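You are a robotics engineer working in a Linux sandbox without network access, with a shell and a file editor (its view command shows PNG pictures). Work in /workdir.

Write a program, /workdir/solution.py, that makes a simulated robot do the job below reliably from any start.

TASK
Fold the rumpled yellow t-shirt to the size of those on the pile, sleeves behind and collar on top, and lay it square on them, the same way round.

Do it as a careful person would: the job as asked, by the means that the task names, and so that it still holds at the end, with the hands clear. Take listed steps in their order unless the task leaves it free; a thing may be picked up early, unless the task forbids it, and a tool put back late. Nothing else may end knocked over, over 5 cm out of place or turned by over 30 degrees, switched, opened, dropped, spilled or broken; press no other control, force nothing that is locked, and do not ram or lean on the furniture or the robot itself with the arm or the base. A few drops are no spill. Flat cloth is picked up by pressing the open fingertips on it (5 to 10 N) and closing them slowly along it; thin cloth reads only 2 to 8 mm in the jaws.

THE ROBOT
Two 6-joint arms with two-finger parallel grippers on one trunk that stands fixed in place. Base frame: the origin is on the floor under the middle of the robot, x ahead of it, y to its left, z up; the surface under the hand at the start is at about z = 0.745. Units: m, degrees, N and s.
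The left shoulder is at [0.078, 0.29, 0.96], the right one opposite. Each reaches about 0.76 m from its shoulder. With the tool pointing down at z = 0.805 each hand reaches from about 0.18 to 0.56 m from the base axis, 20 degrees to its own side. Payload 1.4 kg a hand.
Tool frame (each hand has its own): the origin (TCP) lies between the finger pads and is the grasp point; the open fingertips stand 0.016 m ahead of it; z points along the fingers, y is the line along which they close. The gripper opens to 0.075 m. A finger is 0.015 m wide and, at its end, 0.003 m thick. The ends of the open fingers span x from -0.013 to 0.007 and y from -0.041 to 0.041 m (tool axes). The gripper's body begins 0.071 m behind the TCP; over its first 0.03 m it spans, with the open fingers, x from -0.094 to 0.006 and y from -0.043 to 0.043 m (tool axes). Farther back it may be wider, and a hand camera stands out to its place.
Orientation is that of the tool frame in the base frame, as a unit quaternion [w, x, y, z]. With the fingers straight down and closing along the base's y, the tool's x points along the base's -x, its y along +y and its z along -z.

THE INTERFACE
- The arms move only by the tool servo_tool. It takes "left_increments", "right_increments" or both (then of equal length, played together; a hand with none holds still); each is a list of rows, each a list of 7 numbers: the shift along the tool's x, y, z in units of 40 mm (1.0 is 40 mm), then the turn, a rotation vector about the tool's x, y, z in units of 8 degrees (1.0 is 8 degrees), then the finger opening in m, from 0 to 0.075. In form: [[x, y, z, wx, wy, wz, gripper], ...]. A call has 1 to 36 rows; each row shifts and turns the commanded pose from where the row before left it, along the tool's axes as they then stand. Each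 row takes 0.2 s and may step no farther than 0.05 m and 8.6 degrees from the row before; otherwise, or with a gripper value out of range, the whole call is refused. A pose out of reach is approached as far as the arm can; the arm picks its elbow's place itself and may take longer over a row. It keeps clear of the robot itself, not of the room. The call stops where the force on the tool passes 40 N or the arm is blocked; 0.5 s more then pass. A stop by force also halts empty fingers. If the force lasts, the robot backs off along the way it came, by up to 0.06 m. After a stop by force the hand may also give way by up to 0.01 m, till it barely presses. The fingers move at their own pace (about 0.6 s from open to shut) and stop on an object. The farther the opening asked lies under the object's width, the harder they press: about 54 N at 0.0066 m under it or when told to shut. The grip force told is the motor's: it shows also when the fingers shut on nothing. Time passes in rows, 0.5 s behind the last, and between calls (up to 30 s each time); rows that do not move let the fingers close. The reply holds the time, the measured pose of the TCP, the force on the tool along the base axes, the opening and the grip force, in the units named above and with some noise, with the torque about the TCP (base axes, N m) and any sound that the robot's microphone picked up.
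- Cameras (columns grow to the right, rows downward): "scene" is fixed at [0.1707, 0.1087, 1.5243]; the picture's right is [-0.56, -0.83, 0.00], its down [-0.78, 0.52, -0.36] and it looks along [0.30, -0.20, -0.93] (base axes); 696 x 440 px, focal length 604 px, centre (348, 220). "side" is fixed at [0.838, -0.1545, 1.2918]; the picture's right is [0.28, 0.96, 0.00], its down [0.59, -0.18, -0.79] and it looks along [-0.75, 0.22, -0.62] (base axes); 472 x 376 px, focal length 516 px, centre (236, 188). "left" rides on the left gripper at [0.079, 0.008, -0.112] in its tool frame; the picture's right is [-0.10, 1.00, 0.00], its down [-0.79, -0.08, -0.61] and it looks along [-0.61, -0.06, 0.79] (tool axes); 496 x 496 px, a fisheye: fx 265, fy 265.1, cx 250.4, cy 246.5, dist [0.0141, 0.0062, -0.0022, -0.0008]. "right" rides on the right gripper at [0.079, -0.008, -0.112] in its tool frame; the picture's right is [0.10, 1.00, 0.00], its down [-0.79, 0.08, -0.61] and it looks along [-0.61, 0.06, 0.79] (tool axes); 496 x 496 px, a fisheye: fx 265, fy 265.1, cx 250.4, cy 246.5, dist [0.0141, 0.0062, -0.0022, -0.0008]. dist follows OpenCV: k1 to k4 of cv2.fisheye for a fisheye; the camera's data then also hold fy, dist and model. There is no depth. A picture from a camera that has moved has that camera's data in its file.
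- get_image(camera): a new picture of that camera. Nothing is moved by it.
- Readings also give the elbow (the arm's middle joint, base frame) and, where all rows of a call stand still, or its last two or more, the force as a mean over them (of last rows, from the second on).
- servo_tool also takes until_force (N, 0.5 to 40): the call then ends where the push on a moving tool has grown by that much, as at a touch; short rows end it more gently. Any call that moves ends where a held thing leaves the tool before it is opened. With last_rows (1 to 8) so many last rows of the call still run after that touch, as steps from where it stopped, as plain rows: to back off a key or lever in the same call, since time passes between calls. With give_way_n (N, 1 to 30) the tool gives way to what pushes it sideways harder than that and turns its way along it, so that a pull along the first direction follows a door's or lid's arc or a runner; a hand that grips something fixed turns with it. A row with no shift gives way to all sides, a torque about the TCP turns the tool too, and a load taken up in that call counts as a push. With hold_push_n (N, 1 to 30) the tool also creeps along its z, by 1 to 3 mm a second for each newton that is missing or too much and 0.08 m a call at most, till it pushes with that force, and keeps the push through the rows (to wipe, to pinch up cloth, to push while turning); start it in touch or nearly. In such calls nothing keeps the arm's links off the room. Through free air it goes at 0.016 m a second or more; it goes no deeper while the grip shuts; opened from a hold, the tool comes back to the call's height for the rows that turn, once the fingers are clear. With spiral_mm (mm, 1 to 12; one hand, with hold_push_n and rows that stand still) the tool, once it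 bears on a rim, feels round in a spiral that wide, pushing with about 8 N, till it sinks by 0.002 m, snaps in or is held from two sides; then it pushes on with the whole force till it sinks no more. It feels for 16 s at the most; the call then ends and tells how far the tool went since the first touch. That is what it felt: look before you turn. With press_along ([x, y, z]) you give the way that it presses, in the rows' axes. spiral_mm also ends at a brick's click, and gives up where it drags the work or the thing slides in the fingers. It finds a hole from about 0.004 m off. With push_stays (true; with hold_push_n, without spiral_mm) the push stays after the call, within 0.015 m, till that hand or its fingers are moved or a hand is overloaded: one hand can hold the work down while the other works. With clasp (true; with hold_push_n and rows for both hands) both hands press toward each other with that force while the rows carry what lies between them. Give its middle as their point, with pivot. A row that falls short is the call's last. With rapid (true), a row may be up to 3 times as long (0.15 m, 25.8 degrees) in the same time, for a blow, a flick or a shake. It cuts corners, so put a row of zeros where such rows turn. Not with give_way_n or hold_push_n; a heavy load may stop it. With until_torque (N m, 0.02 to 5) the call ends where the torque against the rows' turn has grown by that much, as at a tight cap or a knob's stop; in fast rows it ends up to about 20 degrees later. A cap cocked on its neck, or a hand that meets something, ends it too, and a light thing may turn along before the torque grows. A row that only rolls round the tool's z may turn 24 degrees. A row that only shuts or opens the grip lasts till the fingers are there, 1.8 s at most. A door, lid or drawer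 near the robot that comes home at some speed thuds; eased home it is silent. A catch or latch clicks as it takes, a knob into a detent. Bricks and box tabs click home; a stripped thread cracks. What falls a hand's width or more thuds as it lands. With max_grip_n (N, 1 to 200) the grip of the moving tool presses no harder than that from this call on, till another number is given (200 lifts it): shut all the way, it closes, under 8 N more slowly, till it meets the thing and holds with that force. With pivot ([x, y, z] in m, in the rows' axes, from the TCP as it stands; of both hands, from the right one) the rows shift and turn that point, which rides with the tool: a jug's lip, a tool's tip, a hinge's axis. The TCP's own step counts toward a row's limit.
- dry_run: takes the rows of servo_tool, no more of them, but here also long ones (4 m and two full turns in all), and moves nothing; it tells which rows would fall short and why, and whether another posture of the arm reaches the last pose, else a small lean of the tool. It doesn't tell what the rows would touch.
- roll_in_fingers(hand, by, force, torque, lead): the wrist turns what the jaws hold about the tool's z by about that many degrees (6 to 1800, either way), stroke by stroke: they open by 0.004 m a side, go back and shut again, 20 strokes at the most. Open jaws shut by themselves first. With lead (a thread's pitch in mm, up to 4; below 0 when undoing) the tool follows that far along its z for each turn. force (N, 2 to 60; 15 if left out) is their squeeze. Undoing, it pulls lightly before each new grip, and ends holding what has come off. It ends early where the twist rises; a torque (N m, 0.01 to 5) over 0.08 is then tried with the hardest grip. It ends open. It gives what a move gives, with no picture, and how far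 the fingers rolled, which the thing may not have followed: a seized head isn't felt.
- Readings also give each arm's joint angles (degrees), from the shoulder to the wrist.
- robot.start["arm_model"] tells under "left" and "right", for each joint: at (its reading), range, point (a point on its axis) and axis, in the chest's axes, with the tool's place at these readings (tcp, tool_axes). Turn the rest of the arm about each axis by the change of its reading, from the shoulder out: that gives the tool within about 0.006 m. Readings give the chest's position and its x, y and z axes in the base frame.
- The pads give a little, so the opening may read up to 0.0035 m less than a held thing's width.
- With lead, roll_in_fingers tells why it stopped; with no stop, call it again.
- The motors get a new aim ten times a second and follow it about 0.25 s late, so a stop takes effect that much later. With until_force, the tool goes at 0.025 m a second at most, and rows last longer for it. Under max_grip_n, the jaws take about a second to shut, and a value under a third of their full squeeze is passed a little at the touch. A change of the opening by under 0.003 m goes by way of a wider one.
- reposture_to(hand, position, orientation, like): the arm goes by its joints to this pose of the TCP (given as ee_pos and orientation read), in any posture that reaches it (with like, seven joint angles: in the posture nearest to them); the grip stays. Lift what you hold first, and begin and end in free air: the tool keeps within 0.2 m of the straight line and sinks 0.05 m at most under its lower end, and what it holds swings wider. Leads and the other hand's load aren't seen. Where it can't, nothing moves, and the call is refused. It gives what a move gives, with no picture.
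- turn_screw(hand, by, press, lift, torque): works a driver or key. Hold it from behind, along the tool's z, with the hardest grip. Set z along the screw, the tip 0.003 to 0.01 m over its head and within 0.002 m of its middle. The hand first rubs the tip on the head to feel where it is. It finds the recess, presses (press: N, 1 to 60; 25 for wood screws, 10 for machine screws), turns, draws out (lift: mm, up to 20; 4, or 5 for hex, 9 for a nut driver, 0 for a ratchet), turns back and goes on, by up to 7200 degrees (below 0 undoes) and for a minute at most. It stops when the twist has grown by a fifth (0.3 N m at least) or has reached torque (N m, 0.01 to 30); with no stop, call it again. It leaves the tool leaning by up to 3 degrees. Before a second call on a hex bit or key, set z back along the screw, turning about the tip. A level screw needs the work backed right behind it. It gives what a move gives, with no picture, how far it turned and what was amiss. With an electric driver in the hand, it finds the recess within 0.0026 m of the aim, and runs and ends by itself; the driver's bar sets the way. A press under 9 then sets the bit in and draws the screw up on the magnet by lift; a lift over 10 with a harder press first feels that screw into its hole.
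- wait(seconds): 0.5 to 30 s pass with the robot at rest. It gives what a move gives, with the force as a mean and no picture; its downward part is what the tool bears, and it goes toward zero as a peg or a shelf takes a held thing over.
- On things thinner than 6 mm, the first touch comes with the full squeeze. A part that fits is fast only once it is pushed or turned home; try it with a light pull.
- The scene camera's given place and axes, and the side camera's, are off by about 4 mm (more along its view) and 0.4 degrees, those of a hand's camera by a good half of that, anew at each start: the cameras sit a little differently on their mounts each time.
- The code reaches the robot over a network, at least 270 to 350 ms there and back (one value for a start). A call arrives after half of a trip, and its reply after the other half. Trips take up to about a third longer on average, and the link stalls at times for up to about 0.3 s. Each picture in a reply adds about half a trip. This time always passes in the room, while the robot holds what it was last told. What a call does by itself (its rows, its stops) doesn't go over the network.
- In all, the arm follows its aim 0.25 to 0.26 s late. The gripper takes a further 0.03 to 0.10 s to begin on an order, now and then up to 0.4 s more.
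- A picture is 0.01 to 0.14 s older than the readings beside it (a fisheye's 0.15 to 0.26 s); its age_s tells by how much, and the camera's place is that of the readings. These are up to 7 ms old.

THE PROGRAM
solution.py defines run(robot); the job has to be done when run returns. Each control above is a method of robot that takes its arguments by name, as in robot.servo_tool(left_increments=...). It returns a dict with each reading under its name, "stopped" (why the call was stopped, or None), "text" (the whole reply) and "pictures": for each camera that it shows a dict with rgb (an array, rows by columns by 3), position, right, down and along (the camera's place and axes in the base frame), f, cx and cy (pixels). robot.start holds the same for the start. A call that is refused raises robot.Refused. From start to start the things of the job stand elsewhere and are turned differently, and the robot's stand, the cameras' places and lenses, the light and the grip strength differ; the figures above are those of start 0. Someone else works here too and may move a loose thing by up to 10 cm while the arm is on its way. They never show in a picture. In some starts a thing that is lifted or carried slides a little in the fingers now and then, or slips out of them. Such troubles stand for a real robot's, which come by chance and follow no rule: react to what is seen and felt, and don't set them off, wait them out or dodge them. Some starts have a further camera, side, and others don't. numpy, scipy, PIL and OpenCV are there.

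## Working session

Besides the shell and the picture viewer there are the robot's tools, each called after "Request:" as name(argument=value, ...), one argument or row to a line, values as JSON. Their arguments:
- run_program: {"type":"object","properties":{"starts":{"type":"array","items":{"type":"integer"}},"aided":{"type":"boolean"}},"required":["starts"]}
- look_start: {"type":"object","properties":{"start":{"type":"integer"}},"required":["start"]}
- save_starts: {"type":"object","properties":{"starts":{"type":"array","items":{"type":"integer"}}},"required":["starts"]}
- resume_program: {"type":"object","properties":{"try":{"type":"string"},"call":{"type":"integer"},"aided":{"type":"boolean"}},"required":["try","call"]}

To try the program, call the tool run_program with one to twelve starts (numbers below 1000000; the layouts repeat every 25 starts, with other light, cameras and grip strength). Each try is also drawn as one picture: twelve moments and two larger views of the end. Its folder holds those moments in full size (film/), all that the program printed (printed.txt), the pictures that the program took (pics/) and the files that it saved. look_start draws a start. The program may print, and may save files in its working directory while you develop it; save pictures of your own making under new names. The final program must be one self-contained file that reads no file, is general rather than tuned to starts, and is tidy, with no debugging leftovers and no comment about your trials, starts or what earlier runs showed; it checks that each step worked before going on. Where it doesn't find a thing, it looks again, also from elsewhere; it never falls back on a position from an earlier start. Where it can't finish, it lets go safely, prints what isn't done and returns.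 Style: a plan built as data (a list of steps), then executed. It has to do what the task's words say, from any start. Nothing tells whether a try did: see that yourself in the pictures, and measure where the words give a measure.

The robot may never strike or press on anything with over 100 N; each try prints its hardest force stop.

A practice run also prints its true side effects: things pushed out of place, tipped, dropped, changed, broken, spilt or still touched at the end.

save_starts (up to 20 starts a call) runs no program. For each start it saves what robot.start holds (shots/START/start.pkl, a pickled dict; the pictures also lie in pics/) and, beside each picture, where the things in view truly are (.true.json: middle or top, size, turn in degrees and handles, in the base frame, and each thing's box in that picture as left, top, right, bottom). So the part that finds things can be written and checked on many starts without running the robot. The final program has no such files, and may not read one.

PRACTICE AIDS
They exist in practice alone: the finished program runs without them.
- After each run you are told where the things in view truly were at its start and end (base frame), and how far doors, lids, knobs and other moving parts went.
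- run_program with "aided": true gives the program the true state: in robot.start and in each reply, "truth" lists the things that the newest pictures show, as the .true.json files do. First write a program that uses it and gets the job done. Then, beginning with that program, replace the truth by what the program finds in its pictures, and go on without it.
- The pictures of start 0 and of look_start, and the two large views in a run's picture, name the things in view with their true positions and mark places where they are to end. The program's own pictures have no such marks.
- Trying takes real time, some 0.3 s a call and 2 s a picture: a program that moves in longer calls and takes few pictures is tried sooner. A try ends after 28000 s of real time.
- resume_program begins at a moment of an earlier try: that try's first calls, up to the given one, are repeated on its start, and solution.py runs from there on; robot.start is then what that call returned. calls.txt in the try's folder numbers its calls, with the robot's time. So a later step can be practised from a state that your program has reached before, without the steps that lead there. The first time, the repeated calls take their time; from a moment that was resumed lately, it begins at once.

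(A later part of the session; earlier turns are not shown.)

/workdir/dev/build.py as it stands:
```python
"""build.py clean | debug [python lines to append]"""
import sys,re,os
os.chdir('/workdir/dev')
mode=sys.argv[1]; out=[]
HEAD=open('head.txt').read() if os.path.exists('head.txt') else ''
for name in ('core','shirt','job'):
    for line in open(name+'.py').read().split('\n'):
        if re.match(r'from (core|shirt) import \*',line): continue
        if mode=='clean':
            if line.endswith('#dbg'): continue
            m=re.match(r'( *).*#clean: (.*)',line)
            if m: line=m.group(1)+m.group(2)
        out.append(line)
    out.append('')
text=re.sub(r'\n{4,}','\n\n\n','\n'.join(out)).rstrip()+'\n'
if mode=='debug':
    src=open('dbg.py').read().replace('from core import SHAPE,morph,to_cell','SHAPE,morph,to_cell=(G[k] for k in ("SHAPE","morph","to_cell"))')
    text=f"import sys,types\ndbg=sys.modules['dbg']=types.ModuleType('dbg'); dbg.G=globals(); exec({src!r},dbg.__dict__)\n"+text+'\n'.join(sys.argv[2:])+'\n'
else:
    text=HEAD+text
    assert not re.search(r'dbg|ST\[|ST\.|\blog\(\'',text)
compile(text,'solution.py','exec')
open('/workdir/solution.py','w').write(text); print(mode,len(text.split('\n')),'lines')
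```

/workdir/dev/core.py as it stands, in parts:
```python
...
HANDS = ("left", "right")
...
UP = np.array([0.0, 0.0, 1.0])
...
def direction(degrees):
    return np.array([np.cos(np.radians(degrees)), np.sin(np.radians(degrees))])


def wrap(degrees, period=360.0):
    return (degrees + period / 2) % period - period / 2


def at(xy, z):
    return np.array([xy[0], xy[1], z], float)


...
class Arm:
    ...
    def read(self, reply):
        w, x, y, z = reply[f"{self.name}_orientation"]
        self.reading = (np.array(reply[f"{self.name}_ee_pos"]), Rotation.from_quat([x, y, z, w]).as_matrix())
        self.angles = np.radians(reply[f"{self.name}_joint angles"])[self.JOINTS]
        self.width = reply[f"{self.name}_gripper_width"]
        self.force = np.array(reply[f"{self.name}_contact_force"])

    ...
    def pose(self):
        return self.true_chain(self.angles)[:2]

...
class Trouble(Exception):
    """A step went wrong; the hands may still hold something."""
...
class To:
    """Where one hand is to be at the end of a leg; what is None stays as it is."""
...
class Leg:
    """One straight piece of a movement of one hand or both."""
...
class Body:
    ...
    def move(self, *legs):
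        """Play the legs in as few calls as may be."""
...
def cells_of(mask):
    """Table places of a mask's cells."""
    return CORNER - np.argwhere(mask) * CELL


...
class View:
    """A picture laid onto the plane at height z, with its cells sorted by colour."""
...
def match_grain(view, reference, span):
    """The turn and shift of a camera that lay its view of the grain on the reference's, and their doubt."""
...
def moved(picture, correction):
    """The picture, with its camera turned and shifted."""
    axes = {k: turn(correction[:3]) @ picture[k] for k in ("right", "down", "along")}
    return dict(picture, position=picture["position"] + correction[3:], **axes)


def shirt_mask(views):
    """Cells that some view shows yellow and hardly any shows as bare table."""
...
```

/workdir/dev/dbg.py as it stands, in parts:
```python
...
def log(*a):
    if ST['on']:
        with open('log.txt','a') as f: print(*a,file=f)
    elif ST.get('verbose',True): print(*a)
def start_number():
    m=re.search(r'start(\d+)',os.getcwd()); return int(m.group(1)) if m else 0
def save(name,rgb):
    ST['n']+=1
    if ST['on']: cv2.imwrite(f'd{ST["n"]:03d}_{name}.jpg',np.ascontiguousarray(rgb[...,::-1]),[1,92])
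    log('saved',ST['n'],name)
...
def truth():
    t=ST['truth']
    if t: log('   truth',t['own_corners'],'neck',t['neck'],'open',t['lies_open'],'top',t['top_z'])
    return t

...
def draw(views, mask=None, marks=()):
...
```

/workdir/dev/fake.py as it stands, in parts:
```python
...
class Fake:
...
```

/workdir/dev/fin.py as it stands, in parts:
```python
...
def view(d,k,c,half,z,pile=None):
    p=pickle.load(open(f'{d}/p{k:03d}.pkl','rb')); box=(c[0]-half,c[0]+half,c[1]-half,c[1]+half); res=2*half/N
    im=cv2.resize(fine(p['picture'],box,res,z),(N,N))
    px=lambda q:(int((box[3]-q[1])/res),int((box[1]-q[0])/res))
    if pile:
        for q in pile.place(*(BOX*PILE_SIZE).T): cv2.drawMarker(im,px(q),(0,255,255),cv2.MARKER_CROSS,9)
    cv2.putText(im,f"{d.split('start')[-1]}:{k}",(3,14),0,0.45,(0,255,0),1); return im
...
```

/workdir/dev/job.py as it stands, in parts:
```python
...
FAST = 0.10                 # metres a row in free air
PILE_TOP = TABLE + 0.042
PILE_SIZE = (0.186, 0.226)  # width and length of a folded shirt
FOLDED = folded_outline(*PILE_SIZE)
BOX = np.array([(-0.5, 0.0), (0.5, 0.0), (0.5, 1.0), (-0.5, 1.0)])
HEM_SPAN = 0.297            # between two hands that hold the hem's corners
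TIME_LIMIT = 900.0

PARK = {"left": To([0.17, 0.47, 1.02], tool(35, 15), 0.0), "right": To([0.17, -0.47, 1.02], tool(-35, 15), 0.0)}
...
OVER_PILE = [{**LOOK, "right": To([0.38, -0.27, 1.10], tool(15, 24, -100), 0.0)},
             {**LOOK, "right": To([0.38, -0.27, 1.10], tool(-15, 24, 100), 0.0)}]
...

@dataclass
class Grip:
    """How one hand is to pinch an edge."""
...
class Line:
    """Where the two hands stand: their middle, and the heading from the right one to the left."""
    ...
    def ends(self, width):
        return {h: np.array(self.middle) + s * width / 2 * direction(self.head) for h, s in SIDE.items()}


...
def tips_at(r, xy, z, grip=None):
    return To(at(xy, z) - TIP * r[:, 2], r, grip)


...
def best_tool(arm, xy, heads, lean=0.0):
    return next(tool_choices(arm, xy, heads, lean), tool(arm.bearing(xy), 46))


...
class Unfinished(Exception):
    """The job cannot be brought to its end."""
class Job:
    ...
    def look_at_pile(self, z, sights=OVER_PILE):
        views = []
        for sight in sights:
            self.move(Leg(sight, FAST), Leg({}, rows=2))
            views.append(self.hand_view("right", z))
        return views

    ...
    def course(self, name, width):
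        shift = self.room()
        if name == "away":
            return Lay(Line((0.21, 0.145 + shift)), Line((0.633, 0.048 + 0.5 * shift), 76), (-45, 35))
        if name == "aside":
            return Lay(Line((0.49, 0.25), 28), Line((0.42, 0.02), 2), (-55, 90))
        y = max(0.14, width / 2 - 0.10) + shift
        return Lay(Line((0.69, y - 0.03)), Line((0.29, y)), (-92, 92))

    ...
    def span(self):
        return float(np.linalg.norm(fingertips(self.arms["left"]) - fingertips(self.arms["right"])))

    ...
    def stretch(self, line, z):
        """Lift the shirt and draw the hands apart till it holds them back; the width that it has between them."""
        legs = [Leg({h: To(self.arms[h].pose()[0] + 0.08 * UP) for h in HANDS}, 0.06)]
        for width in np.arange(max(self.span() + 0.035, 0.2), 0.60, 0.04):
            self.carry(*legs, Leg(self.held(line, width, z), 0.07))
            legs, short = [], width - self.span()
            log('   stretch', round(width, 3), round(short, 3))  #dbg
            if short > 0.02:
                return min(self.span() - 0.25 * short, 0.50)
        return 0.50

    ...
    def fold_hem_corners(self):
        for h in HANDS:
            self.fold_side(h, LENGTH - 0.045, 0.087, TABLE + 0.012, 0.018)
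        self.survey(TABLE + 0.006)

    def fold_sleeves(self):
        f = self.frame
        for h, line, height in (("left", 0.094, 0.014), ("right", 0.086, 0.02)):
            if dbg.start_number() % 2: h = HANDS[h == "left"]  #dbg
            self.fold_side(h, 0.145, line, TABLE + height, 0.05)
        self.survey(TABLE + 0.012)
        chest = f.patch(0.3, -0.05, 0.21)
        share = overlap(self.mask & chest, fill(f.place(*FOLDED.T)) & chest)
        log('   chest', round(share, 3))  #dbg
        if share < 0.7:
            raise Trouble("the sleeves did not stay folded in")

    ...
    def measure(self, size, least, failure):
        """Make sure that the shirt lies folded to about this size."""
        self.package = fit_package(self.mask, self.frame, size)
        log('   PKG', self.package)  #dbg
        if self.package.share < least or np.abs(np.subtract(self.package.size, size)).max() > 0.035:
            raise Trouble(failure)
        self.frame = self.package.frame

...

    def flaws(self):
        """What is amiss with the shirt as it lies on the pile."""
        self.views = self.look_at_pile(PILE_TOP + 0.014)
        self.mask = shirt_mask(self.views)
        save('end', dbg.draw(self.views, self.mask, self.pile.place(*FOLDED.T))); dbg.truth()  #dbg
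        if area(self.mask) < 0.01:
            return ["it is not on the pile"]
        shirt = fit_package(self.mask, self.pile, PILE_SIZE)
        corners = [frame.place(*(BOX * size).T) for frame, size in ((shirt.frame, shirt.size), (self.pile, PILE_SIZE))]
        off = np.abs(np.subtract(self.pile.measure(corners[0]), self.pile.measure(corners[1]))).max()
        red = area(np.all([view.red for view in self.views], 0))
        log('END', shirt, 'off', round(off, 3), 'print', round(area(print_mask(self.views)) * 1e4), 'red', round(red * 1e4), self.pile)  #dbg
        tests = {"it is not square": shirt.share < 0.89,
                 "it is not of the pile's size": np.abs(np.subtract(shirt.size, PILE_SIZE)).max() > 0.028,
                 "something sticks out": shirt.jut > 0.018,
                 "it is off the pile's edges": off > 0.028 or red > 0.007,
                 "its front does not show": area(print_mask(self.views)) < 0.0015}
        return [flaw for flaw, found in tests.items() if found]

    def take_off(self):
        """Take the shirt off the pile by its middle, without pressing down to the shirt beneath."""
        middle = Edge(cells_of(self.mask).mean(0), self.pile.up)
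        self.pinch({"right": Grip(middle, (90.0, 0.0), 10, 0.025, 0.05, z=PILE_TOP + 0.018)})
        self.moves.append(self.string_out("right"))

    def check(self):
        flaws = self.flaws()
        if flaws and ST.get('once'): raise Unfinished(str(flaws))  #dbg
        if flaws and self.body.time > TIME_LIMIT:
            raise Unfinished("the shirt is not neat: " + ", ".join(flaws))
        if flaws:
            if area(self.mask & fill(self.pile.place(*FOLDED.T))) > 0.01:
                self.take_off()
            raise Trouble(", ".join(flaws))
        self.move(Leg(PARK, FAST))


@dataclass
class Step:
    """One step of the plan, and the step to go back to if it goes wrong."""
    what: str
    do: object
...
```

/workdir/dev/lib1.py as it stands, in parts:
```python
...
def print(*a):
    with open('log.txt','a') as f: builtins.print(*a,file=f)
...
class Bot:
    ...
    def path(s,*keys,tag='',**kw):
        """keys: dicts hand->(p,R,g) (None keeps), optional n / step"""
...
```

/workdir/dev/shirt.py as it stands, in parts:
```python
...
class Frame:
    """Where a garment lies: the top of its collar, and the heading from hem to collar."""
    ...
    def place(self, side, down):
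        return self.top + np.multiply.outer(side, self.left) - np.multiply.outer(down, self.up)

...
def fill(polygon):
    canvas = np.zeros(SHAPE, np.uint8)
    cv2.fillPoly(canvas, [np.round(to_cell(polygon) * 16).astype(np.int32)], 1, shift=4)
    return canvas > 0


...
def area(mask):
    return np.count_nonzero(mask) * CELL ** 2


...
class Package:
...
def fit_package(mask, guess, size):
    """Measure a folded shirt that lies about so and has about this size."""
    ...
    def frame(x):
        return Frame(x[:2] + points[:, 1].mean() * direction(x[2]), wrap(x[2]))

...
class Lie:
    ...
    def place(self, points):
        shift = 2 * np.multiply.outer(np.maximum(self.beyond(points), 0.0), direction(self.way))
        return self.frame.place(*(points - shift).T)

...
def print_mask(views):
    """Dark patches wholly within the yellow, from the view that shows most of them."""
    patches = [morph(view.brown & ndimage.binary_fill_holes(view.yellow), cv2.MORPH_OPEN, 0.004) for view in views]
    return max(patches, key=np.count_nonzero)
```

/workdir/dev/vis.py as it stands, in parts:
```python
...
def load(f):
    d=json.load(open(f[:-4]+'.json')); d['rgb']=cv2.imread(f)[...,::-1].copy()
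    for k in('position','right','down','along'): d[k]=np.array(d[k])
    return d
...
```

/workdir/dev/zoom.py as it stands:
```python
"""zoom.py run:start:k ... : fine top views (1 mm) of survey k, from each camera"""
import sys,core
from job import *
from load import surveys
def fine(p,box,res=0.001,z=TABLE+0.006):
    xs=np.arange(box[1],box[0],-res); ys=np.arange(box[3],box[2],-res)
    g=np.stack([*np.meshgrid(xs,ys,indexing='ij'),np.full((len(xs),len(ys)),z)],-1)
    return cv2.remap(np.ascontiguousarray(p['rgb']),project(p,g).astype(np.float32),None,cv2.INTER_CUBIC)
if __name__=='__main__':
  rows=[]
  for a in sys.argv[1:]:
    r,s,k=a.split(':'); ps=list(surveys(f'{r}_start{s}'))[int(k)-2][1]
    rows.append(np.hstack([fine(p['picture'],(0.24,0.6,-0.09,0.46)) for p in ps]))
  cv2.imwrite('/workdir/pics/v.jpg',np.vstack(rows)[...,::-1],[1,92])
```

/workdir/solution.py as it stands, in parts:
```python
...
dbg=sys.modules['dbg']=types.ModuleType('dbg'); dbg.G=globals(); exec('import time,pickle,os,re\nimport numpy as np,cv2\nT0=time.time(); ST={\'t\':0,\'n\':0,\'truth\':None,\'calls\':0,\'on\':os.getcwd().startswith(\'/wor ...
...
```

```bash
cd /workdir/dev; cat > em.py <<'E'
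"""em.py run start...: measures of every check of each try, from its saved pictures"""
import sys,pickle,re
from job import *
import dbg; dbg.ST['verbose']=False
def checks(run,s):
    d=f'/workdir/runs/{run}_start{s}'; L=open(d+'/log.txt').read()
    for m in re.finditer(r'^END .* Frame\(top=array\(\[ *([-\d.]+) *, *([-\d.]+) *\]\), head=np.float64\(([-\d.]+)\)\)$',L,re.M):
        ks=re.findall(r'#(\d+) pic right\n +grain [\d.]+ \d+ \[(.*?)\] \[(.*?)\]',L[:m.start()])[-2:]
        tr=re.findall(r'truth (.*) neck (\[.*?\]) open (\S+) top (\S+)',L[:m.start()])
        sc=re.findall(r'#(\d+) pic scene',L)[0]
        grain=View(pickle.load(open(f'{d}/p{int(sc):03d}.pkl','rb'))['picture']).grain(); views=[]
        for k,_,_ in ks:
            p=pickle.load(open(f'{d}/p{int(k):03d}.pkl','rb'))['picture']; f=match_grain(View(p),grain,1.4)
            views.append(View(moved(p,f[0]) if f else p,PILE_TOP+0.014))
        yield views,Frame(np.array([float(m[1]),float(m[2])]),float(m[3])),tr[-1] if tr else None
if __name__=='__main__':
  for s in sys.argv[2:]:
    for views,pile,tr in checks(sys.argv[1],s):
        mask=shirt_mask(views); k=fit_package(mask,pile,PILE_SIZE); side,down=k.frame.measure(cells_of(mask))
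        ps,pd=pile.measure(cells_of(mask))
        rect=cv2.minAreaRect(cells_of(mask).astype(np.float32)); 
        pm=print_mask(views); pr=k.frame.measure(cells_of(pm).mean(0)) if pm.any() else (0,0)
        neck=k.frame.measure(np.array(eval(tr[1])[:2])) if tr else (0,0)
        print(s,f"fit {k.size[0]:.3f} {k.size[1]:.3f} ext {np.ptp(side):.3f} {np.ptp(down):.3f} p2 {np.ptp(np.percentile(side,[2,98])):.3f} {np.ptp(np.percentile(down,[2,98])):.3f} jut {k.jut:.3f} share {k.share:.3f} fill {area(mask)/np.prod(rect[1]):.2f} turn {wrap(k.frame.head-pile.head):+.1f} edges L{ps.max()-0.0945:+.3f} R{-ps.min()-0.0945:+.3f} T{-pd.min()-0.001:+.3f} B{pd.max()-0.228:+.3f} print {pr[0]:+.3f} {pr[1]:.3f} neck {neck[0]:+.3f} {neck[1]:+.3f} top {tr and tr[3]}")
E
python3 em.py 031 150 151 152 153 154 155 156 157 158 159 160
```

```text
150 fit 0.173 0.228 ext 0.199 0.231 p2 0.170 0.212 jut 0.018 share 0.937 fill 0.86 turn +1.7 edges L+0.005 R+0.002 T+0.001 B+0.001 print -0.010 0.152 neck +0.006 +0.006 top 0.833
151 fit 0.193 0.221 ext 0.203 0.226 p2 0.186 0.206 jut 0.006 share 0.944 fill 0.90 turn -2.3 edges L+0.013 R+0.001 T-0.002 B-0.003 print -0.011 0.157 neck +0.006 +0.007 top 0.829
152 fit 0.204 0.228 ext 0.209 0.235 p2 0.195 0.213 jut 0.007 share 0.957 fill 0.92 turn -1.4 edges L+0.007 R+0.014 T+0.005 B-0.002 print -0.010 0.147 neck +0.010 +0.001 top 0.829
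153 fit 0.217 0.232 ext 0.234 0.238 p2 0.211 0.218 jut 0.009 share 0.905 fill 0.84 turn +5.7 edges L+0.024 R+0.019 T+0.006 B+0.011 print +0.003 0.163 neck +0.002 -0.003 top 0.832
154 fit 0.197 0.225 ext 0.205 0.234 p2 0.189 0.210 jut 0.006 share 0.953 fill 0.89 turn -0.5 edges L+0.016 R+0.001 T-0.006 B+0.010 print -0.013 0.160 neck -0.008 +0.009 top 0.83
155 fit 0.186 0.218 ext 0.208 0.229 p2 0.181 0.206 jut 0.020 share 0.895 fill 0.81 turn -3.3 edges L+0.015 R+0.002 T-0.005 B+0.010 print +0.014 0.144 neck +0.018 -0.002 top 0.836
156 fit 0.195 0.223 ext 0.208 0.228 p2 0.190 0.208 jut 0.010 share 0.924 fill 0.88 turn +4.0 edges L+0.013 R+0.008 T-0.003 B+0.008 print +0.002 0.158 neck -0.001 +0.008 top 0.83
157 fit 0.196 0.226 ext 0.204 0.232 p2 0.188 0.210 jut 0.005 share 0.954 fill 0.90 turn -3.5 edges L+0.009 R+0.012 T-0.002 B+0.003 print +0.005 0.155 neck +0.006 +0.004 top 0.827
158 fit 0.201 0.228 ext 0.211 0.241 p2 0.193 0.215 jut 0.008 share 0.929 fill 0.87 turn +0.5 edges L+0.008 R+0.014 T+0.003 B+0.010 print -0.002 0.158 neck +0.012 +0.016 top 0.827
159 fit 0.167 0.230 ext 0.191 0.234 p2 0.166 0.213 jut 0.015 share 0.921 fill 0.84 turn -2.2 edges L-0.006 R+0.011 T+0.001 B+0.002 print -0.011 0.165 neck +0.009 +0.006 top 0.828
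160 fit 0.200 0.227 ext 0.221 0.232 p2 0.197 0.211 jut 0.012 share 0.929 fill 0.85 turn -2.1 edges L+0.010 R+0.021 T-0.005 B+0.010 print +0.007 0.161 neck +0.003 +0.006 top 0.827
```

```bash
cd /workdir/dev; python3 - <<'E'
s=open('job.py').read()
def rep(a,b):
    global s
    assert s.count(a)==1,a
    s=s.replace(a,b)
rep('''TIME_LIMIT = 900.0
''','''LAST_ROUND = 1200.0         # seconds; after this time a shirt that is not quite neat is not folded anew
TIME_LIMIT = 1900.0
''')
rep('Line((0.42, 0.02), 2), (-55, 90))','Line((0.42, 0.035), -1), (-55, 90))')
rep('''        legs = [Leg({h: To(self.arms[h].pose()[0] + 0.08 * UP) for h in HANDS}, 0.06)]
''','''        places = {h: self.arms[h].pose()[0] for h in HANDS}
        legs = [Leg({h: To(places[h] + at(0.25 * (xy - places[h][:2]), 0.08)) for h, xy in line.ends(self.span()).items()}, 0.06)]
''')
rep('LENGTH - 0.045, 0.087,','LENGTH - 0.045, 0.081,')
rep('''(("left", 0.094, 0.014), ("right", 0.086, 0.02)):
            if dbg.start_number() % 2: h = HANDS[h == "left"]  #dbg
''','''(("left", 0.098, 0.014), ("right", 0.082, 0.02)):
''')
a=s.index('    def flaws(self):'); b=s.index('    def take_off(self):')
s=s[:a]+'''    def flaws(self):
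        """What may be amiss with the shirt as it lies on the pile, each as a share of what is allowed."""
        self.views = self.look_at_pile(PILE_TOP + 0.014)
        self.mask, front = shirt_mask(self.views), print_mask(self.views)
        save('end', dbg.draw(self.views, self.mask, self.pile.place(*FOLDED.T))); dbg.truth()  #dbg
        if area(self.mask) < 0.01 or area(front) < 0.0015:
            return {"its front does not show on the pile": np.inf}
        shirt = fit_package(self.mask, self.pile, PILE_SIZE)
        corners = [frame.place(*(BOX * size).T) for frame, size in ((shirt.frame, shirt.size), (self.pile, PILE_SIZE))]
        off = np.abs(np.subtract(self.pile.measure(corners[0]), self.pile.measure(corners[1]))).max()
        red = area(np.all([view.red for view in self.views], 0))
        extent = np.ptp(shirt.frame.measure(cells_of(self.mask)), axis=1)
        log('END', shirt, 'off', round(off, 3), 'print', round(area(front) * 1e4), 'red', round(red * 1e4), self.pile)  #dbg
        return {"it is not square": (1 - shirt.share) / 0.1,
                "it is smaller than the pile": np.subtract(PILE_SIZE, shirt.size).max() / 0.018,
                "it is larger than the pile": (extent - PILE_SIZE).max() / 0.03,
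                "something sticks out": shirt.jut / 0.015,
                "it is off the pile's edges": max(off / 0.025, red / 0.006),
                "its front is off the middle": abs(shirt.frame.measure(cells_of(front).mean(0))[0]) / 0.022}

'''+s[b:]
a=s.index('    def check(self):'); b=s.index('@dataclass\nclass Step')
s=s[:a]+'''    def check(self):
        """Leave the shirt if it is neat, and well so while there is time to fold it anew."""
        allowed, shares = np.interp(self.body.time, [LAST_ROUND / 2, LAST_ROUND], [0.85, 1.0]), self.flaws()
        log('SHARES', {k: round(float(v), 2) for k, v in shares.items()})  #dbg
        if ST.get('after'): ST['after'](self)  #dbg
        flaws = ", ".join(flaw for flaw, share in shares.items() if share > allowed)
        if flaws and self.body.time > LAST_ROUND:
            raise Unfinished(f"the shirt is not neat ({flaws})")
        if flaws:
            if area(self.mask & fill(self.pile.place(*FOLDED.T))) > 0.01:
                self.take_off()
            raise Trouble(flaws)
        self.move(Leg(PARK, FAST))


'''+s[b:]
open('job.py','w').write(s)
E
cat > pat.txt <<'E'
def pat(j):
    g=j.pile; a=j.arms['right']
    legs=[]
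    for down in (0.065,0.10,0.135):
        for side in (0.02,-0.02):
            xy=g.place(side,down); r=best_tool(a,xy,(g.head,),35)
            legs+=[Leg({'right':tips_at(r,xy,PILE_TOP+0.07,0.035)},0.08),Leg({'right':tips_at(r,xy,PILE_TOP+0.014)},0.03),Leg({},rows=1),Leg({'right':tips_at(r,xy,PILE_TOP+0.07)},0.06)]
    try:
        j.move(*legs); log('PATTED'); log('SHARES2',{k: round(float(v), 2) for k, v in j.flaws().items()})
    except Trouble as e: log('PAT TROUBLE',e)
ST['after']=pat
LAST_ROUND=0.001; TIME_LIMIT=480
E
python3 ft.py 2>&1 | tail -14; python3 build.py debug "$(cat pat.txt)"; cat > /tmp/t2.py <<'E'
import sys; sys.path.insert(0,'/workdir/dev')
from fake import *
import dbg,job
from job import *
from dbg import ST,log
dbg.ST['verbose']=True
exec(open('/workdir/dev/pat.txt').read())
for pile in [(0.33,-0.27,-16),(0.43,-0.29,17)]:
    f=Fake(0); j=Job(f); j.pile=Frame(np.array(pile[:2])+0.113*direction(pile[2]),pile[2]); j.move(Leg(OVER_PILE[1],FAST)); j.flaws=lambda:{}
    pat(j)
E
python3 /tmp/t2.py | cut -c1-150
```

```text
0 (0.33, -0.27, -16) ok 78.4 ''
1 (0.43, -0.29, 17) ok 78.6 ''
2 (0.33, -0.29, 17) ok 78.2 ''
3 (0.43, -0.27, -16) ok 78.6 ''
  fast joint left [  0.  20. -33.   8.  -2.   6.]
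4 (0.45, -0.31, -20) ok 79.0 ''
5 (0.32, -0.25, 20) ok 78.6 ''
6 (0.33, -0.27, -16) ok 78.4 ''
7 (0.43, -0.29, 17) ok 78.2 ''
8 (0.33, -0.29, 17) ok 78.4 ''
9 (0.43, -0.27, -16) ok 78.6 ''
  fast joint left [  0.  20. -33.   7.  -2.   6.]
10 (0.45, -0.31, -20) ok 78.6 ''
11 (0.32, -0.25, 20) ok 78.4 ''
debug 1477 lines
#1 [0s cpu1.0 t=2.2] n=7 | l [0.37, 0.37, 1.1] e[0, 0, 0] F[0, 0, 0] w4.0 | r [0.38, -0.27, 1.1] e[0, 0, 0] F[0, 0, 0] w4.0
   TXT ['']
   axes right [ 0.382 -0.264] wanted [-16.] got -18 35
   axes right [ 0.371 -0.302] wanted [-16.] got -16 35
   axes right [ 0.348 -0.254] wanted [-16.] got -15 35
   axes right [ 0.337 -0.293] wanted [-16.] got -19 35
   axes right [ 0.314 -0.245] wanted [-16.] got -24 35
   axes right [ 0.303 -0.283] wanted [-16.] got -40 35
#2 [1s cpu1.5 t=10.3] n=36 | r [0.296, -0.277, 0.814] e[0, 0, 0] F[0, 0, 0] w35.0
   TXT ['']
#3 [1s cpu1.5 t=11.6] n=2 | r [0.296, -0.277, 0.87] e[0, 0, 0] F[0, 0, 0] w35.0
   TXT ['']
PATTED
SHARES2 {}
#4 [1s cpu1.6 t=2.2] n=7 | l [0.37, 0.37, 1.1] e[0, 0, 0] F[0, 0, 0] w4.0 | r [0.38, -0.27, 1.1] e[0, 0, 0] F[0, 0, 0] w4.0
   TXT ['']
   axes right [ 0.47  -0.257] wanted [17.] got 18 35
   axes right [ 0.482 -0.295] wanted [17.] got 17 35
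   axes right [ 0.437 -0.267] wanted [17.] got 17 35
   axes right [ 0.448 -0.305] wanted [17.] got 19 35
   axes right [ 0.403 -0.277] wanted [17.] got 16 35
   axes right [ 0.415 -0.316] wanted [17.] got 17 35
#5 [1s cpu1.9 t=9.9] n=34 | r [0.406, -0.318, 0.87] e[0, 0, 0] F[0, 0, 0] w35.0
   TXT ['']
PATTED
SHARES2 {}
```

```bash
cd /workdir/dev; sed -i "/dbg.peek(self, 'hang'/d" job.py; python3 build.py debug "$(cat pat.txt)"
```

```text
debug 1476 lines
```

Request:
run_program(
  starts=[175,176,177,178,179,180,181,182,183,184,185,186],
  aided=true,
)

```text
start 175: the program ran to its end; ended at 385 s after 167 calls; force stops 0; side effects: none; picture: runs/032_start175/film.png
truly, at the start (base frame, m): small yellow t-shirt middle [0.385, 0.145, 0.779], its own corners (two of the hem, then the upper outer ends) [[0.317, 0.145, 0.747], [0.374, 0.146, 0.746], [0.415, 0.051, 0.746], [0.327, 0.227, 0.751]], the middle of its top edge [0.477, 0.139, 0.746], 21% lying open; folded red t-shirt middle [0.363, -0.279, 0.776], turned -106.0 degrees; folded blue t-shirt middle [0.361, -0.275, 0.755], turned -109.0 degrees
truly, at the end (base frame, m): small yellow t-shirt middle [0.344, -0.267, 0.798], its own corners (two of the hem, then the upper outer ends) [[0.428, -0.219, 0.795], [0.405, -0.352, 0.794], [0.368, -0.296, 0.792], [0.385, -0.219, 0.8]], the middle of its top edge [0.469, -0.3, 0.788], 33% lying open; folded red t-shirt middle [0.363, -0.279, 0.776], turned -106.0 degrees; folded blue t-shirt middle [0.361, -0.275, 0.755], turned -109.0 degrees
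Stopped, as the shirt is not neat (it is larger than the pile). Not done: check the result.

start 176: the program ran to its end; ended at 297 s after 117 calls; force stops 0; side effects: none; picture: runs/032_start176/film.png
truly, at the start (base frame, m): small yellow t-shirt middle [0.386, 0.139, 0.779], its own corners (two of the hem, then the upper outer ends) [[0.377, 0.102, 0.747], [0.364, 0.159, 0.747], [0.374, 0.238, 0.746], [0.441, 0.103, 0.746]], the middle of its top edge [0.38, 0.17, 0.803], 19% lying open; folded red t-shirt middle [0.408, -0.277, 0.776], turned -73.0 degrees; folded blue t-shirt middle [0.406, -0.27, 0.755], turned -75.0 degrees
truly, at the end (base frame, m): small yellow t-shirt middle [0.389, -0.274, 0.802], its own corners (two of the hem, then the upper outer ends) [[0.429, -0.229, 0.794], [0.462, -0.281, 0.789], [0.406, -0.246, 0.799], [0.416, -0.187, 0.794]], the middle of its top edge [0.509, -0.251, 0.788], 29% lying open; folded red t-shirt middle [0.408, -0.277, 0.776], turned -73.0 degrees; folded blue t-shirt middle [0.406, -0.27, 0.755], turned -75.0 degrees
The shirt lies folded on the pile.

start 177: the program ran to its end; ended at 319 s after 134 calls; force stops 1, the hardest at 40 N; side effects: none; picture: runs/032_start177/film.png
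truly, at the start (base frame, m): small yellow t-shirt middle [0.385, 0.145, 0.779], its own corners (two of the hem, then the upper outer ends) [[0.317, 0.145, 0.747], [0.374, 0.146, 0.746], [0.415, 0.051, 0.746], [0.327, 0.227, 0.751]], the middle of its top edge [0.477, 0.139, 0.746], 21% lying open; folded red t-shirt middle [0.336, -0.274, 0.776], turned -91.0 degrees; folded blue t-shirt middle [0.334, -0.273, 0.755], turned -94.0 degrees
truly, at the end (base frame, m): small yellow t-shirt middle [0.32, -0.267, 0.801], its own corners (two of the hem, then the upper outer ends) [[0.383, -0.218, 0.797], [0.405, -0.29, 0.794], [0.343, -0.314, 0.796], [0.344, -0.206, 0.806]], the middle of its top edge [0.445, -0.278, 0.788], 28% lying open; folded red t-shirt middle [0.336, -0.274, 0.776], turned -91.0 degrees; folded blue t-shirt middle [0.334, -0.273, 0.755], turned -94.0 degrees
A pinch was cut short: stopped in row 16 (left hand): the force on the tool passed its limit at 40 N (the readings are from after the stop); the commanded pose is now the measured one
The shirt lies folded on the pile.

start 178: the program ran to its end; ended at 522 s after 218 calls; force stops 0; side effects: none; picture: runs/032_start178/film.png
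truly, at the start (base frame, m): small yellow t-shirt middle [0.385, 0.145, 0.779], its own corners (two of the hem, then the upper outer ends) [[0.317, 0.145, 0.747], [0.374, 0.146, 0.746], [0.415, 0.051, 0.746], [0.327, 0.227, 0.751]], the middle of its top edge [0.477, 0.139, 0.746], 21% lying open; folded red t-shirt middle [0.36, -0.289, 0.776], turned -93.0 degrees; folded blue t-shirt middle [0.358, -0.289, 0.755], turned -96.0 degrees
truly, at the end (base frame, m): small yellow t-shirt middle [0.336, -0.278, 0.797], its own corners (two of the hem, then the upper outer ends) [[0.425, -0.197, 0.776], [0.409, -0.325, 0.794], [0.348, -0.37, 0.788], [0.371, -0.24, 0.797]], the middle of its top edge [0.46, -0.275, 0.788], 30% lying open; folded red t-shirt middle [0.36, -0.289, 0.776], turned -93.0 degrees; folded blue t-shirt middle [0.358, -0.289, 0.755], turned -96.0 degrees
The shirt lies folded on the pile.

start 179: the program ran to its end; ended at 410 s after 164 calls; force stops 0; side effects: none; picture: runs/032_start179/film.png
truly, at the start (base frame, m): small yellow t-shirt middle [0.386, 0.139, 0.779], its own corners (two of the hem, then the upper outer ends) [[0.377, 0.102, 0.747], [0.364, 0.159, 0.747], [0.374, 0.238, 0.746], [0.441, 0.103, 0.746]], the middle of its top edge [0.38, 0.17, 0.803], 19% lying open; folded red t-shirt middle [0.357, -0.272, 0.776], turned -85.0 degrees; folded blue t-shirt middle [0.357, -0.266, 0.755], turned -87.0 degrees
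truly, at the end (base frame, m): small yellow t-shirt middle [0.325, -0.278, 0.801], its own corners (two of the hem, then the upper outer ends) [[0.408, -0.221, 0.799], [0.392, -0.32, 0.788], [0.34, -0.308, 0.799], [0.337, -0.311, 0.814]], the middle of its top edge [0.454, -0.263, 0.788], 29% lying open; folded red t-shirt middle [0.357, -0.272, 0.776], turned -85.0 degrees; folded blue t-shirt middle [0.357, -0.266, 0.755], turned -87.0 degrees
Could not lay the shirt out flat, face down: a pose was out of reach. Trying again.
While letting go: a pose was out of reach
The shirt lies folded on the pile.

start 180: the program ran to its end; ended at 372 s after 152 calls; force stops 0; side effects: none; picture: runs/032_start180/film.png
truly, at the start (base frame, m): small yellow t-shirt middle [0.436, 0.139, 0.779], its own corners (two of the hem, then the upper outer ends) [[0.427, 0.102, 0.747], [0.414, 0.159, 0.747], [0.424, 0.238, 0.746], [0.491, 0.103, 0.746]], the middle of its top edge [0.43, 0.17, 0.803], 19% lying open; folded red t-shirt middle [0.434, -0.286, 0.776], turned -91.0 degrees; folded blue t-shirt middle [0.433, -0.285, 0.755], turned -93.0 degrees
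truly, at the end (base frame, m): small yellow t-shirt middle [0.395, -0.274, 0.8], its own corners (two of the hem, then the upper outer ends) [[0.459, -0.217, 0.804], [0.489, -0.345, 0.788], [0.378, -0.253, 0.797], [0.402, -0.186, 0.797]], the middle of its top edge [0.521, -0.275, 0.796], 28% lying open; folded red t-shirt middle [0.434, -0.286, 0.776], turned -91.0 degrees; folded blue t-shirt middle [0.433, -0.285, 0.755], turned -93.0 degrees
Stopped, as the shirt is not neat (it is not square, something sticks out, it is off the pile's edges). Not done: check the result.

start 181: the program ran to its end; ended at 305 s after 127 calls; force stops 0; side effects: none; picture: runs/032_start181/film.png
truly, at the start (base frame, m): small yellow t-shirt middle [0.375, 0.135, 0.779], its own corners (two of the hem, then the upper outer ends) [[0.443, 0.134, 0.747], [0.387, 0.134, 0.746], [0.345, 0.229, 0.746], [0.433, 0.053, 0.751]], the middle of its top edge [0.283, 0.14, 0.746], 21% lying open; folded red t-shirt middle [0.405, -0.286, 0.776], turned -84.0 degrees; folded blue t-shirt middle [0.405, -0.28, 0.755], turned -87.0 degrees
truly, at the end (base frame, m): small yellow t-shirt middle [0.385, -0.299, 0.802], its own corners (two of the hem, then the upper outer ends) [[0.448, -0.212, 0.795], [0.46, -0.369, 0.797], [0.447, -0.335, 0.81], [0.426, -0.289, 0.793]], the middle of its top edge [0.507, -0.274, 0.788], 31% lying open; folded red t-shirt middle [0.405, -0.286, 0.776], turned -84.0 degrees; folded blue t-shirt middle [0.405, -0.28, 0.755], turned -87.0 degrees
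The shirt lies folded on the pile.

start 182: the program ran to its end; ended at 499 s after 185 calls; force stops 0; side effects: none; picture: runs/032_start182/film.png
truly, at the start (base frame, m): small yellow t-shirt middle [0.374, 0.14, 0.779], its own corners (two of the hem, then the upper outer ends) [[0.383, 0.177, 0.747], [0.396, 0.12, 0.747], [0.386, 0.041, 0.746], [0.319, 0.177, 0.746]], the middle of its top edge [0.38, 0.109, 0.803], 19% lying open; folded red t-shirt middle [0.399, -0.279, 0.776], turned -104.0 degrees; folded blue t-shirt middle [0.398, -0.277, 0.755], turned -107.0 degrees
truly, at the end (base frame, m): small yellow t-shirt middle [0.383, 0.193, 0.755], its own corners (two of the hem, then the upper outer ends) [[0.533, 0.021, 0.759], [0.469, 0.148, 0.747], [0.316, 0.445, 0.748], [0.431, 0.042, 0.746]], the middle of its top edge [0.397, 0.283, 0.747], 46% lying open; folded red t-shirt middle [0.399, -0.279, 0.776], turned -104.0 degrees; folded blue t-shirt middle [0.398, -0.277, 0.755], turned -107.0 degrees
Stopped, as the shirt did not come to lie flat in time. Not done: lay the shirt out flat, face down; fold the hem's corners in; fold the sleeves in; tuck in what stands out; fold the hem up to the collar; look at the pile again; turn the shirt over onto the pile; check the result.

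start 183: the program ran to its end; ended at 531 s after 231 calls; force stops 0; side effects: none; picture: runs/032_start183/film.png
truly, at the start (base frame, m): small yellow t-shirt middle [0.385, 0.145, 0.779], its own corners (two of the hem, then the upper outer ends) [[0.317, 0.145, 0.747], [0.374, 0.146, 0.746], [0.415, 0.051, 0.746], [0.327, 0.227, 0.751]], the middle of its top edge [0.477, 0.139, 0.746], 21% lying open; folded red t-shirt middle [0.369, -0.274, 0.776], turned -97.0 degrees; folded blue t-shirt middle [0.367, -0.276, 0.755], turned -100.0 degrees
truly, at the end (base frame, m): small yellow t-shirt middle [0.349, -0.266, 0.8], its own corners (two of the hem, then the upper outer ends) [[0.428, -0.208, 0.788], [0.414, -0.319, 0.79], [0.37, -0.276, 0.792], [0.39, -0.237, 0.796]], the middle of its top edge [0.476, -0.279, 0.788], 30% lying open; folded red t-shirt middle [0.369, -0.274, 0.776], turned -97.0 degrees; folded blue t-shirt middle [0.367, -0.276, 0.755], turned -100.0 degrees
Could not lay the shirt out flat, face down: a pose was out of reach. Trying again.
While letting go: a pose was out of reach
The shirt lies folded on the pile.

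start 184: the program ran to its end; ended at 367 s after 165 calls; force stops 0; side effects: none; picture: runs/032_start184/film.png
truly, at the start (base frame, m): small yellow t-shirt middle [0.374, 0.14, 0.779], its own corners (two of the hem, then the upper outer ends) [[0.383, 0.177, 0.747], [0.396, 0.12, 0.747], [0.386, 0.041, 0.746], [0.319, 0.177, 0.746]], the middle of its top edge [0.38, 0.109, 0.803], 19% lying open; folded red t-shirt middle [0.327, -0.272, 0.776], turned -92.0 degrees; folded blue t-shirt middle [0.325, -0.271, 0.755], turned -95.0 degrees
truly, at the end (base frame, m): small yellow t-shirt middle [0.31, -0.251, 0.798], its own corners (two of the hem, then the upper outer ends) [[0.374, -0.164, 0.764], [0.387, -0.345, 0.788], [0.334, -0.269, 0.806], [0.37, -0.223, 0.79]], the middle of its top edge [0.439, -0.258, 0.788], 33% lying open; folded red t-shirt middle [0.327, -0.272, 0.776], turned -92.0 degrees; folded blue t-shirt middle [0.325, -0.271, 0.755], turned -95.0 degrees
Stopped, as the shirt is not neat (it is larger than the pile, it is off the pile's edges). Not done: check the result.

start 185: the program ran to its end; ended at 555 s after 225 calls; force stops 0; side effects: none; picture: runs/032_start185/film.png
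truly, at the start (base frame, m): small yellow t-shirt middle [0.374, 0.14, 0.779], its own corners (two of the hem, then the upper outer ends) [[0.383, 0.178, 0.747], [0.396, 0.121, 0.747], [0.386, 0.041, 0.746], [0.319, 0.177, 0.746]], the middle of its top edge [0.38, 0.109, 0.803], 19% lying open; folded red t-shirt middle [0.353, -0.275, 0.776], turned -81.0 degrees; folded blue t-shirt middle [0.353, -0.266, 0.755], turned -83.0 degrees
truly, at the end (base frame, m): small yellow t-shirt middle [0.332, -0.281, 0.802], its own corners (two of the hem, then the upper outer ends) [[0.386, -0.174, 0.792], [0.418, -0.307, 0.791], [0.343, -0.291, 0.794], [0.352, -0.311, 0.815]], the middle of its top edge [0.462, -0.254, 0.788], 28% lying open; folded red t-shirt middle [0.353, -0.275, 0.776], turned -81.0 degrees; folded blue t-shirt middle [0.353, -0.266, 0.755], turned -83.0 degrees
A pinch was cut short: stopped in row 16 (left hand): the held thing left the tool; the commanded pose is now the measured one
Could not lay the shirt out flat, face down: a pose was out of reach. Trying again.
While letting go: a pose was out of reach
The shirt lies folded on the pile.

start 186: the program ran to its end; ended at 386 s after 155 calls; force stops 0; side effects: none; picture: runs/032_start186/film.png
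truly, at the start (base frame, m): small yellow t-shirt middle [0.375, 0.135, 0.779], its own corners (two of the hem, then the upper outer ends) [[0.443, 0.134, 0.747], [0.387, 0.134, 0.746], [0.345, 0.229, 0.746], [0.433, 0.053, 0.751]], the middle of its top edge [0.283, 0.14, 0.746], 21% lying open; folded red t-shirt middle [0.368, -0.281, 0.776], turned -86.0 degrees; folded blue t-shirt middle [0.369, -0.276, 0.755], turned -89.0 degrees
truly, at the end (base frame, m): small yellow t-shirt middle [0.341, -0.276, 0.8], its own corners (two of the hem, then the upper outer ends) [[0.392, -0.174, 0.801], [0.432, -0.298, 0.795], [0.352, -0.23, 0.791], [0.373, -0.229, 0.792]], the middle of its top edge [0.466, -0.279, 0.788], 27% lying open; folded red t-shirt middle [0.368, -0.281, 0.776], turned -86.0 degrees; folded blue t-shirt middle [0.369, -0.276, 0.755], turned -89.0 degrees
The shirt lies folded on the pile.
```

```bash
cd /workdir/dev; python3 em.py 032 175 176 177 178 179 180 181 183 184 185 186; grep -h "SHARES\|PAT" ../runs/032_start*/log.txt | sed -e "s/'[a-z' ]*':/ /g" -e 's/"[^"]*"://' | paste - - - | cut -c1-200; N=300 python3 fin.py 032 175 176 177 178 179 180 && cp ../pics/v.jpg ../pics/v1.jpg;  N=300 python3 fin.py 032 181 183 184 185 186 && cp ../pics/v.jpg ../pics/v2.jpg
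```

```text
175 fit 0.214 0.234 ext 0.222 0.237 p2 0.206 0.218 jut 0.005 share 0.952 fill 0.91 turn +1.5 edges L+0.021 R+0.013 T+0.001 B+0.008 print -0.009 0.163 neck -0.003 +0.006 top 0.823
175 fit 0.214 0.234 ext 0.221 0.238 p2 0.205 0.219 jut 0.005 share 0.948 fill 0.91 turn +1.3 edges L+0.019 R+0.014 T+0.001 B+0.009 print -0.008 0.163 neck -0.004 +0.004 top 0.823
176 fit 0.180 0.229 ext 0.192 0.238 p2 0.174 0.214 jut 0.008 share 0.944 fill 0.89 turn -2.2 edges L+0.002 R+0.002 T+0.003 B+0.007 print -0.009 0.159 neck -0.007 +0.003 top 0.828
176 fit 0.184 0.231 ext 0.195 0.241 p2 0.177 0.216 jut 0.008 share 0.942 fill 0.89 turn -1.8 edges L+0.003 R+0.004 T+0.005 B+0.008 print -0.020 0.164 neck -0.007 +0.003 top 0.823
177 fit 0.175 0.234 ext 0.181 0.236 p2 0.168 0.218 jut 0.004 share 0.945 fill 0.92 turn +0.5 edges L+0.002 R-0.010 T-0.003 B+0.011 print -0.021 0.160 neck -0.012 +0.013 top 0.831
177 fit 0.174 0.236 ext 0.182 0.238 p2 0.168 0.220 jut 0.007 share 0.940 fill 0.91 turn +0.1 edges L+0.002 R-0.008 T+0.001 B+0.009 print -0.018 0.161 neck -0.012 +0.012 top 0.824
178 fit 0.194 0.223 ext 0.214 0.231 p2 0.190 0.209 jut 0.010 share 0.927 fill 0.86 turn -1.6 edges L+0.021 R+0.005 T-0.004 B+0.003 print -0.005 0.162 neck +0.008 +0.007 top 0.832
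178 fit 0.193 0.225 ext 0.213 0.232 p2 0.190 0.210 jut 0.011 share 0.926 fill 0.87 turn -1.4 edges L+0.021 R+0.003 T-0.004 B+0.005 print -0.001 0.166 neck +0.006 +0.007 top 0.824
179 fit 0.192 0.219 ext 0.206 0.229 p2 0.186 0.206 jut 0.010 share 0.937 fill 0.86 turn -1.5 edges L+0.009 R+0.011 T-0.010 B+0.007 print -0.011 0.155 neck +0.016 -0.002 top 0.835
179 fit 0.193 0.222 ext 0.210 0.228 p2 0.187 0.208 jut 0.012 share 0.937 fill 0.87 turn -0.4 edges L+0.009 R+0.013 T-0.010 B+0.008 print -0.005 0.161 neck +0.014 -0.001 top 0.831
180 fit 0.187 0.216 ext 0.212 0.228 p2 0.189 0.203 jut 0.020 share 0.893 fill 0.83 turn +5.6 edges L+0.019 R-0.002 T-0.013 B+0.018 print +0.004 0.150 neck -0.011 +0.011 top 0.824
180 fit 0.186 0.218 ext 0.211 0.227 p2 0.189 0.204 jut 0.021 share 0.892 fill 0.82 turn +5.7 edges L+0.019 R-0.000 T-0.013 B+0.018 print +0.005 0.153 neck -0.009 +0.011 top 0.823
181 fit 0.205 0.233 ext 0.215 0.239 p2 0.199 0.216 jut 0.008 share 0.945 fill 0.89 turn +3.0 edges L+0.005 R+0.021 T+0.003 B+0.010 print -0.003 0.161 neck +0.010 +0.012 top 0.835
181 fit 0.205 0.233 ext 0.215 0.239 p2 0.198 0.216 jut 0.007 share 0.947 fill 0.90 turn +2.8 edges L+0.007 R+0.018 T+0.002 B+0.011 print +0.003 0.162 neck +0.008 +0.012 top 0.833
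183 fit 0.186 0.237 ext 0.194 0.242 p2 0.179 0.220 jut 0.004 share 0.952 fill 0.91 turn +1.9 edges L+0.006 R-0.002 T+0.002 B+0.014 print -0.018 0.161 neck -0.002 +0.015 top 0.827
183 fit 0.188 0.241 ext 0.197 0.245 p2 0.181 0.223 jut 0.005 share 0.952 fill 0.91 turn +2.0 edges L+0.005 R+0.001 T+0.006 B+0.012 print -0.015 0.164 neck -0.000 +0.015 top 0.824
184 fit 0.210 0.226 ext 0.219 0.230 p2 0.202 0.213 jut 0.005 share 0.927 fill 0.89 turn +4.4 edges L+0.023 R+0.010 T+0.001 B+0.004 print +0.004 0.150 neck -0.001 +0.008 top 0.83
184 fit 0.213 0.227 ext 0.223 0.234 p2 0.205 0.215 jut 0.005 share 0.926 fill 0.89 turn +4.1 edges L+0.023 R+0.012 T+0.001 B+0.006 print +0.005 0.153 neck -0.000 +0.006 top 0.823
185 fit 0.184 0.236 ext 0.195 0.240 p2 0.178 0.218 jut 0.006 share 0.934 fill 0.89 turn +1.4 edges L+0.006 R-0.000 T+0.006 B+0.008 print -0.015 0.164 neck -0.001 +0.011 top 0.829
185 fit 0.181 0.239 ext 0.195 0.242 p2 0.176 0.221 jut 0.009 share 0.928 fill 0.89 turn +1.4 edges L+0.008 R-0.002 T+0.007 B+0.008 print -0.013 0.167 neck -0.002 +0.011 top 0.828
186 fit 0.173 0.229 ext 0.186 0.233 p2 0.167 0.213 jut 0.010 share 0.939 fill 0.89 turn +0.5 edges L+0.010 R-0.012 T-0.007 B+0.011 print -0.015 0.161 neck -0.011 +0.004 top 0.826
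186 fit 0.174 0.230 ext 0.190 0.234 p2 0.168 0.214 jut 0.011 share 0.942 fill 0.89 turn -0.2 edges L+0.010 R-0.010 T-0.007 B+0.011 print -0.020 0.165 neck -0.009 +0.006 top 0.823
SHARES {  0.48,   -0.44,   1.19,   0.33,  0.94,   0.42}	PATTED	SHARES2 {  0.52,   -0.42,   1.17,   0.34,  0.89,   0.35}
SHARES {  0.56,   0.32,   0.41,   0.52,  0.42,   0.43}	PATTED	SHARES2 {  0.58,   0.13,   0.5,   0.53,  0.3,   0.92}
SHARES {  0.55,   0.62,   0.34,   0.3,  0.57,   0.93}	PATTED	SHARES2 {  0.6,   0.67,   0.41,   0.48,  0.57,   0.83}
SHARES {  0.73,   0.18,   0.95,   0.69,  0.6,   0.21}	PATTED	SHARES2 {  0.74,   0.04,   0.91,   0.7,  0.64,   0.05}
SHARES {  0.63,   0.37,   0.68,   0.65,  0.55,   0.49}	PATTED	SHARES2 {  0.63,   0.2,   0.81,   0.77,  0.42,   0.25}
SHARES {  1.07,   0.54,   0.86,   1.35,  1.18,   0.19}	PATTED	SHARES2 {  1.08,   0.46,   0.84,   1.37,  1.14,   0.24}
SHARES {  0.55,   -0.37,   0.96,   0.53,  0.86,   0.16}	PATTED	SHARES2 {  0.53,   -0.37,   0.95,   0.45,  0.79,   0.16}
SHARES {  0.48,   -0.02,   0.54,   0.29,  0.63,   0.81}	PATTED	SHARES2 {  0.48,   -0.1,   0.65,   0.35,  0.56,   0.7}
SHARES {  0.73,   0.03,   1.11,   0.35,  1.26,   0.17}	PATTED	SHARES2 {  0.74,   -0.07,   1.22,   0.35,  1.25,   0.21}
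SHARES {  0.66,   0.09,   0.47,   0.38,  0.32,   0.67}	PATTED	SHARES2 {  0.72,   0.3,   0.52,   0.58,  0.37,   0.6}
SHARES {  0.61,   0.74,   0.23,   0.66,  0.63,   0.67}	PATTED	SHARES2 {  0.58,   0.65,   0.26,   0.72,  0.52,   0.92}
```

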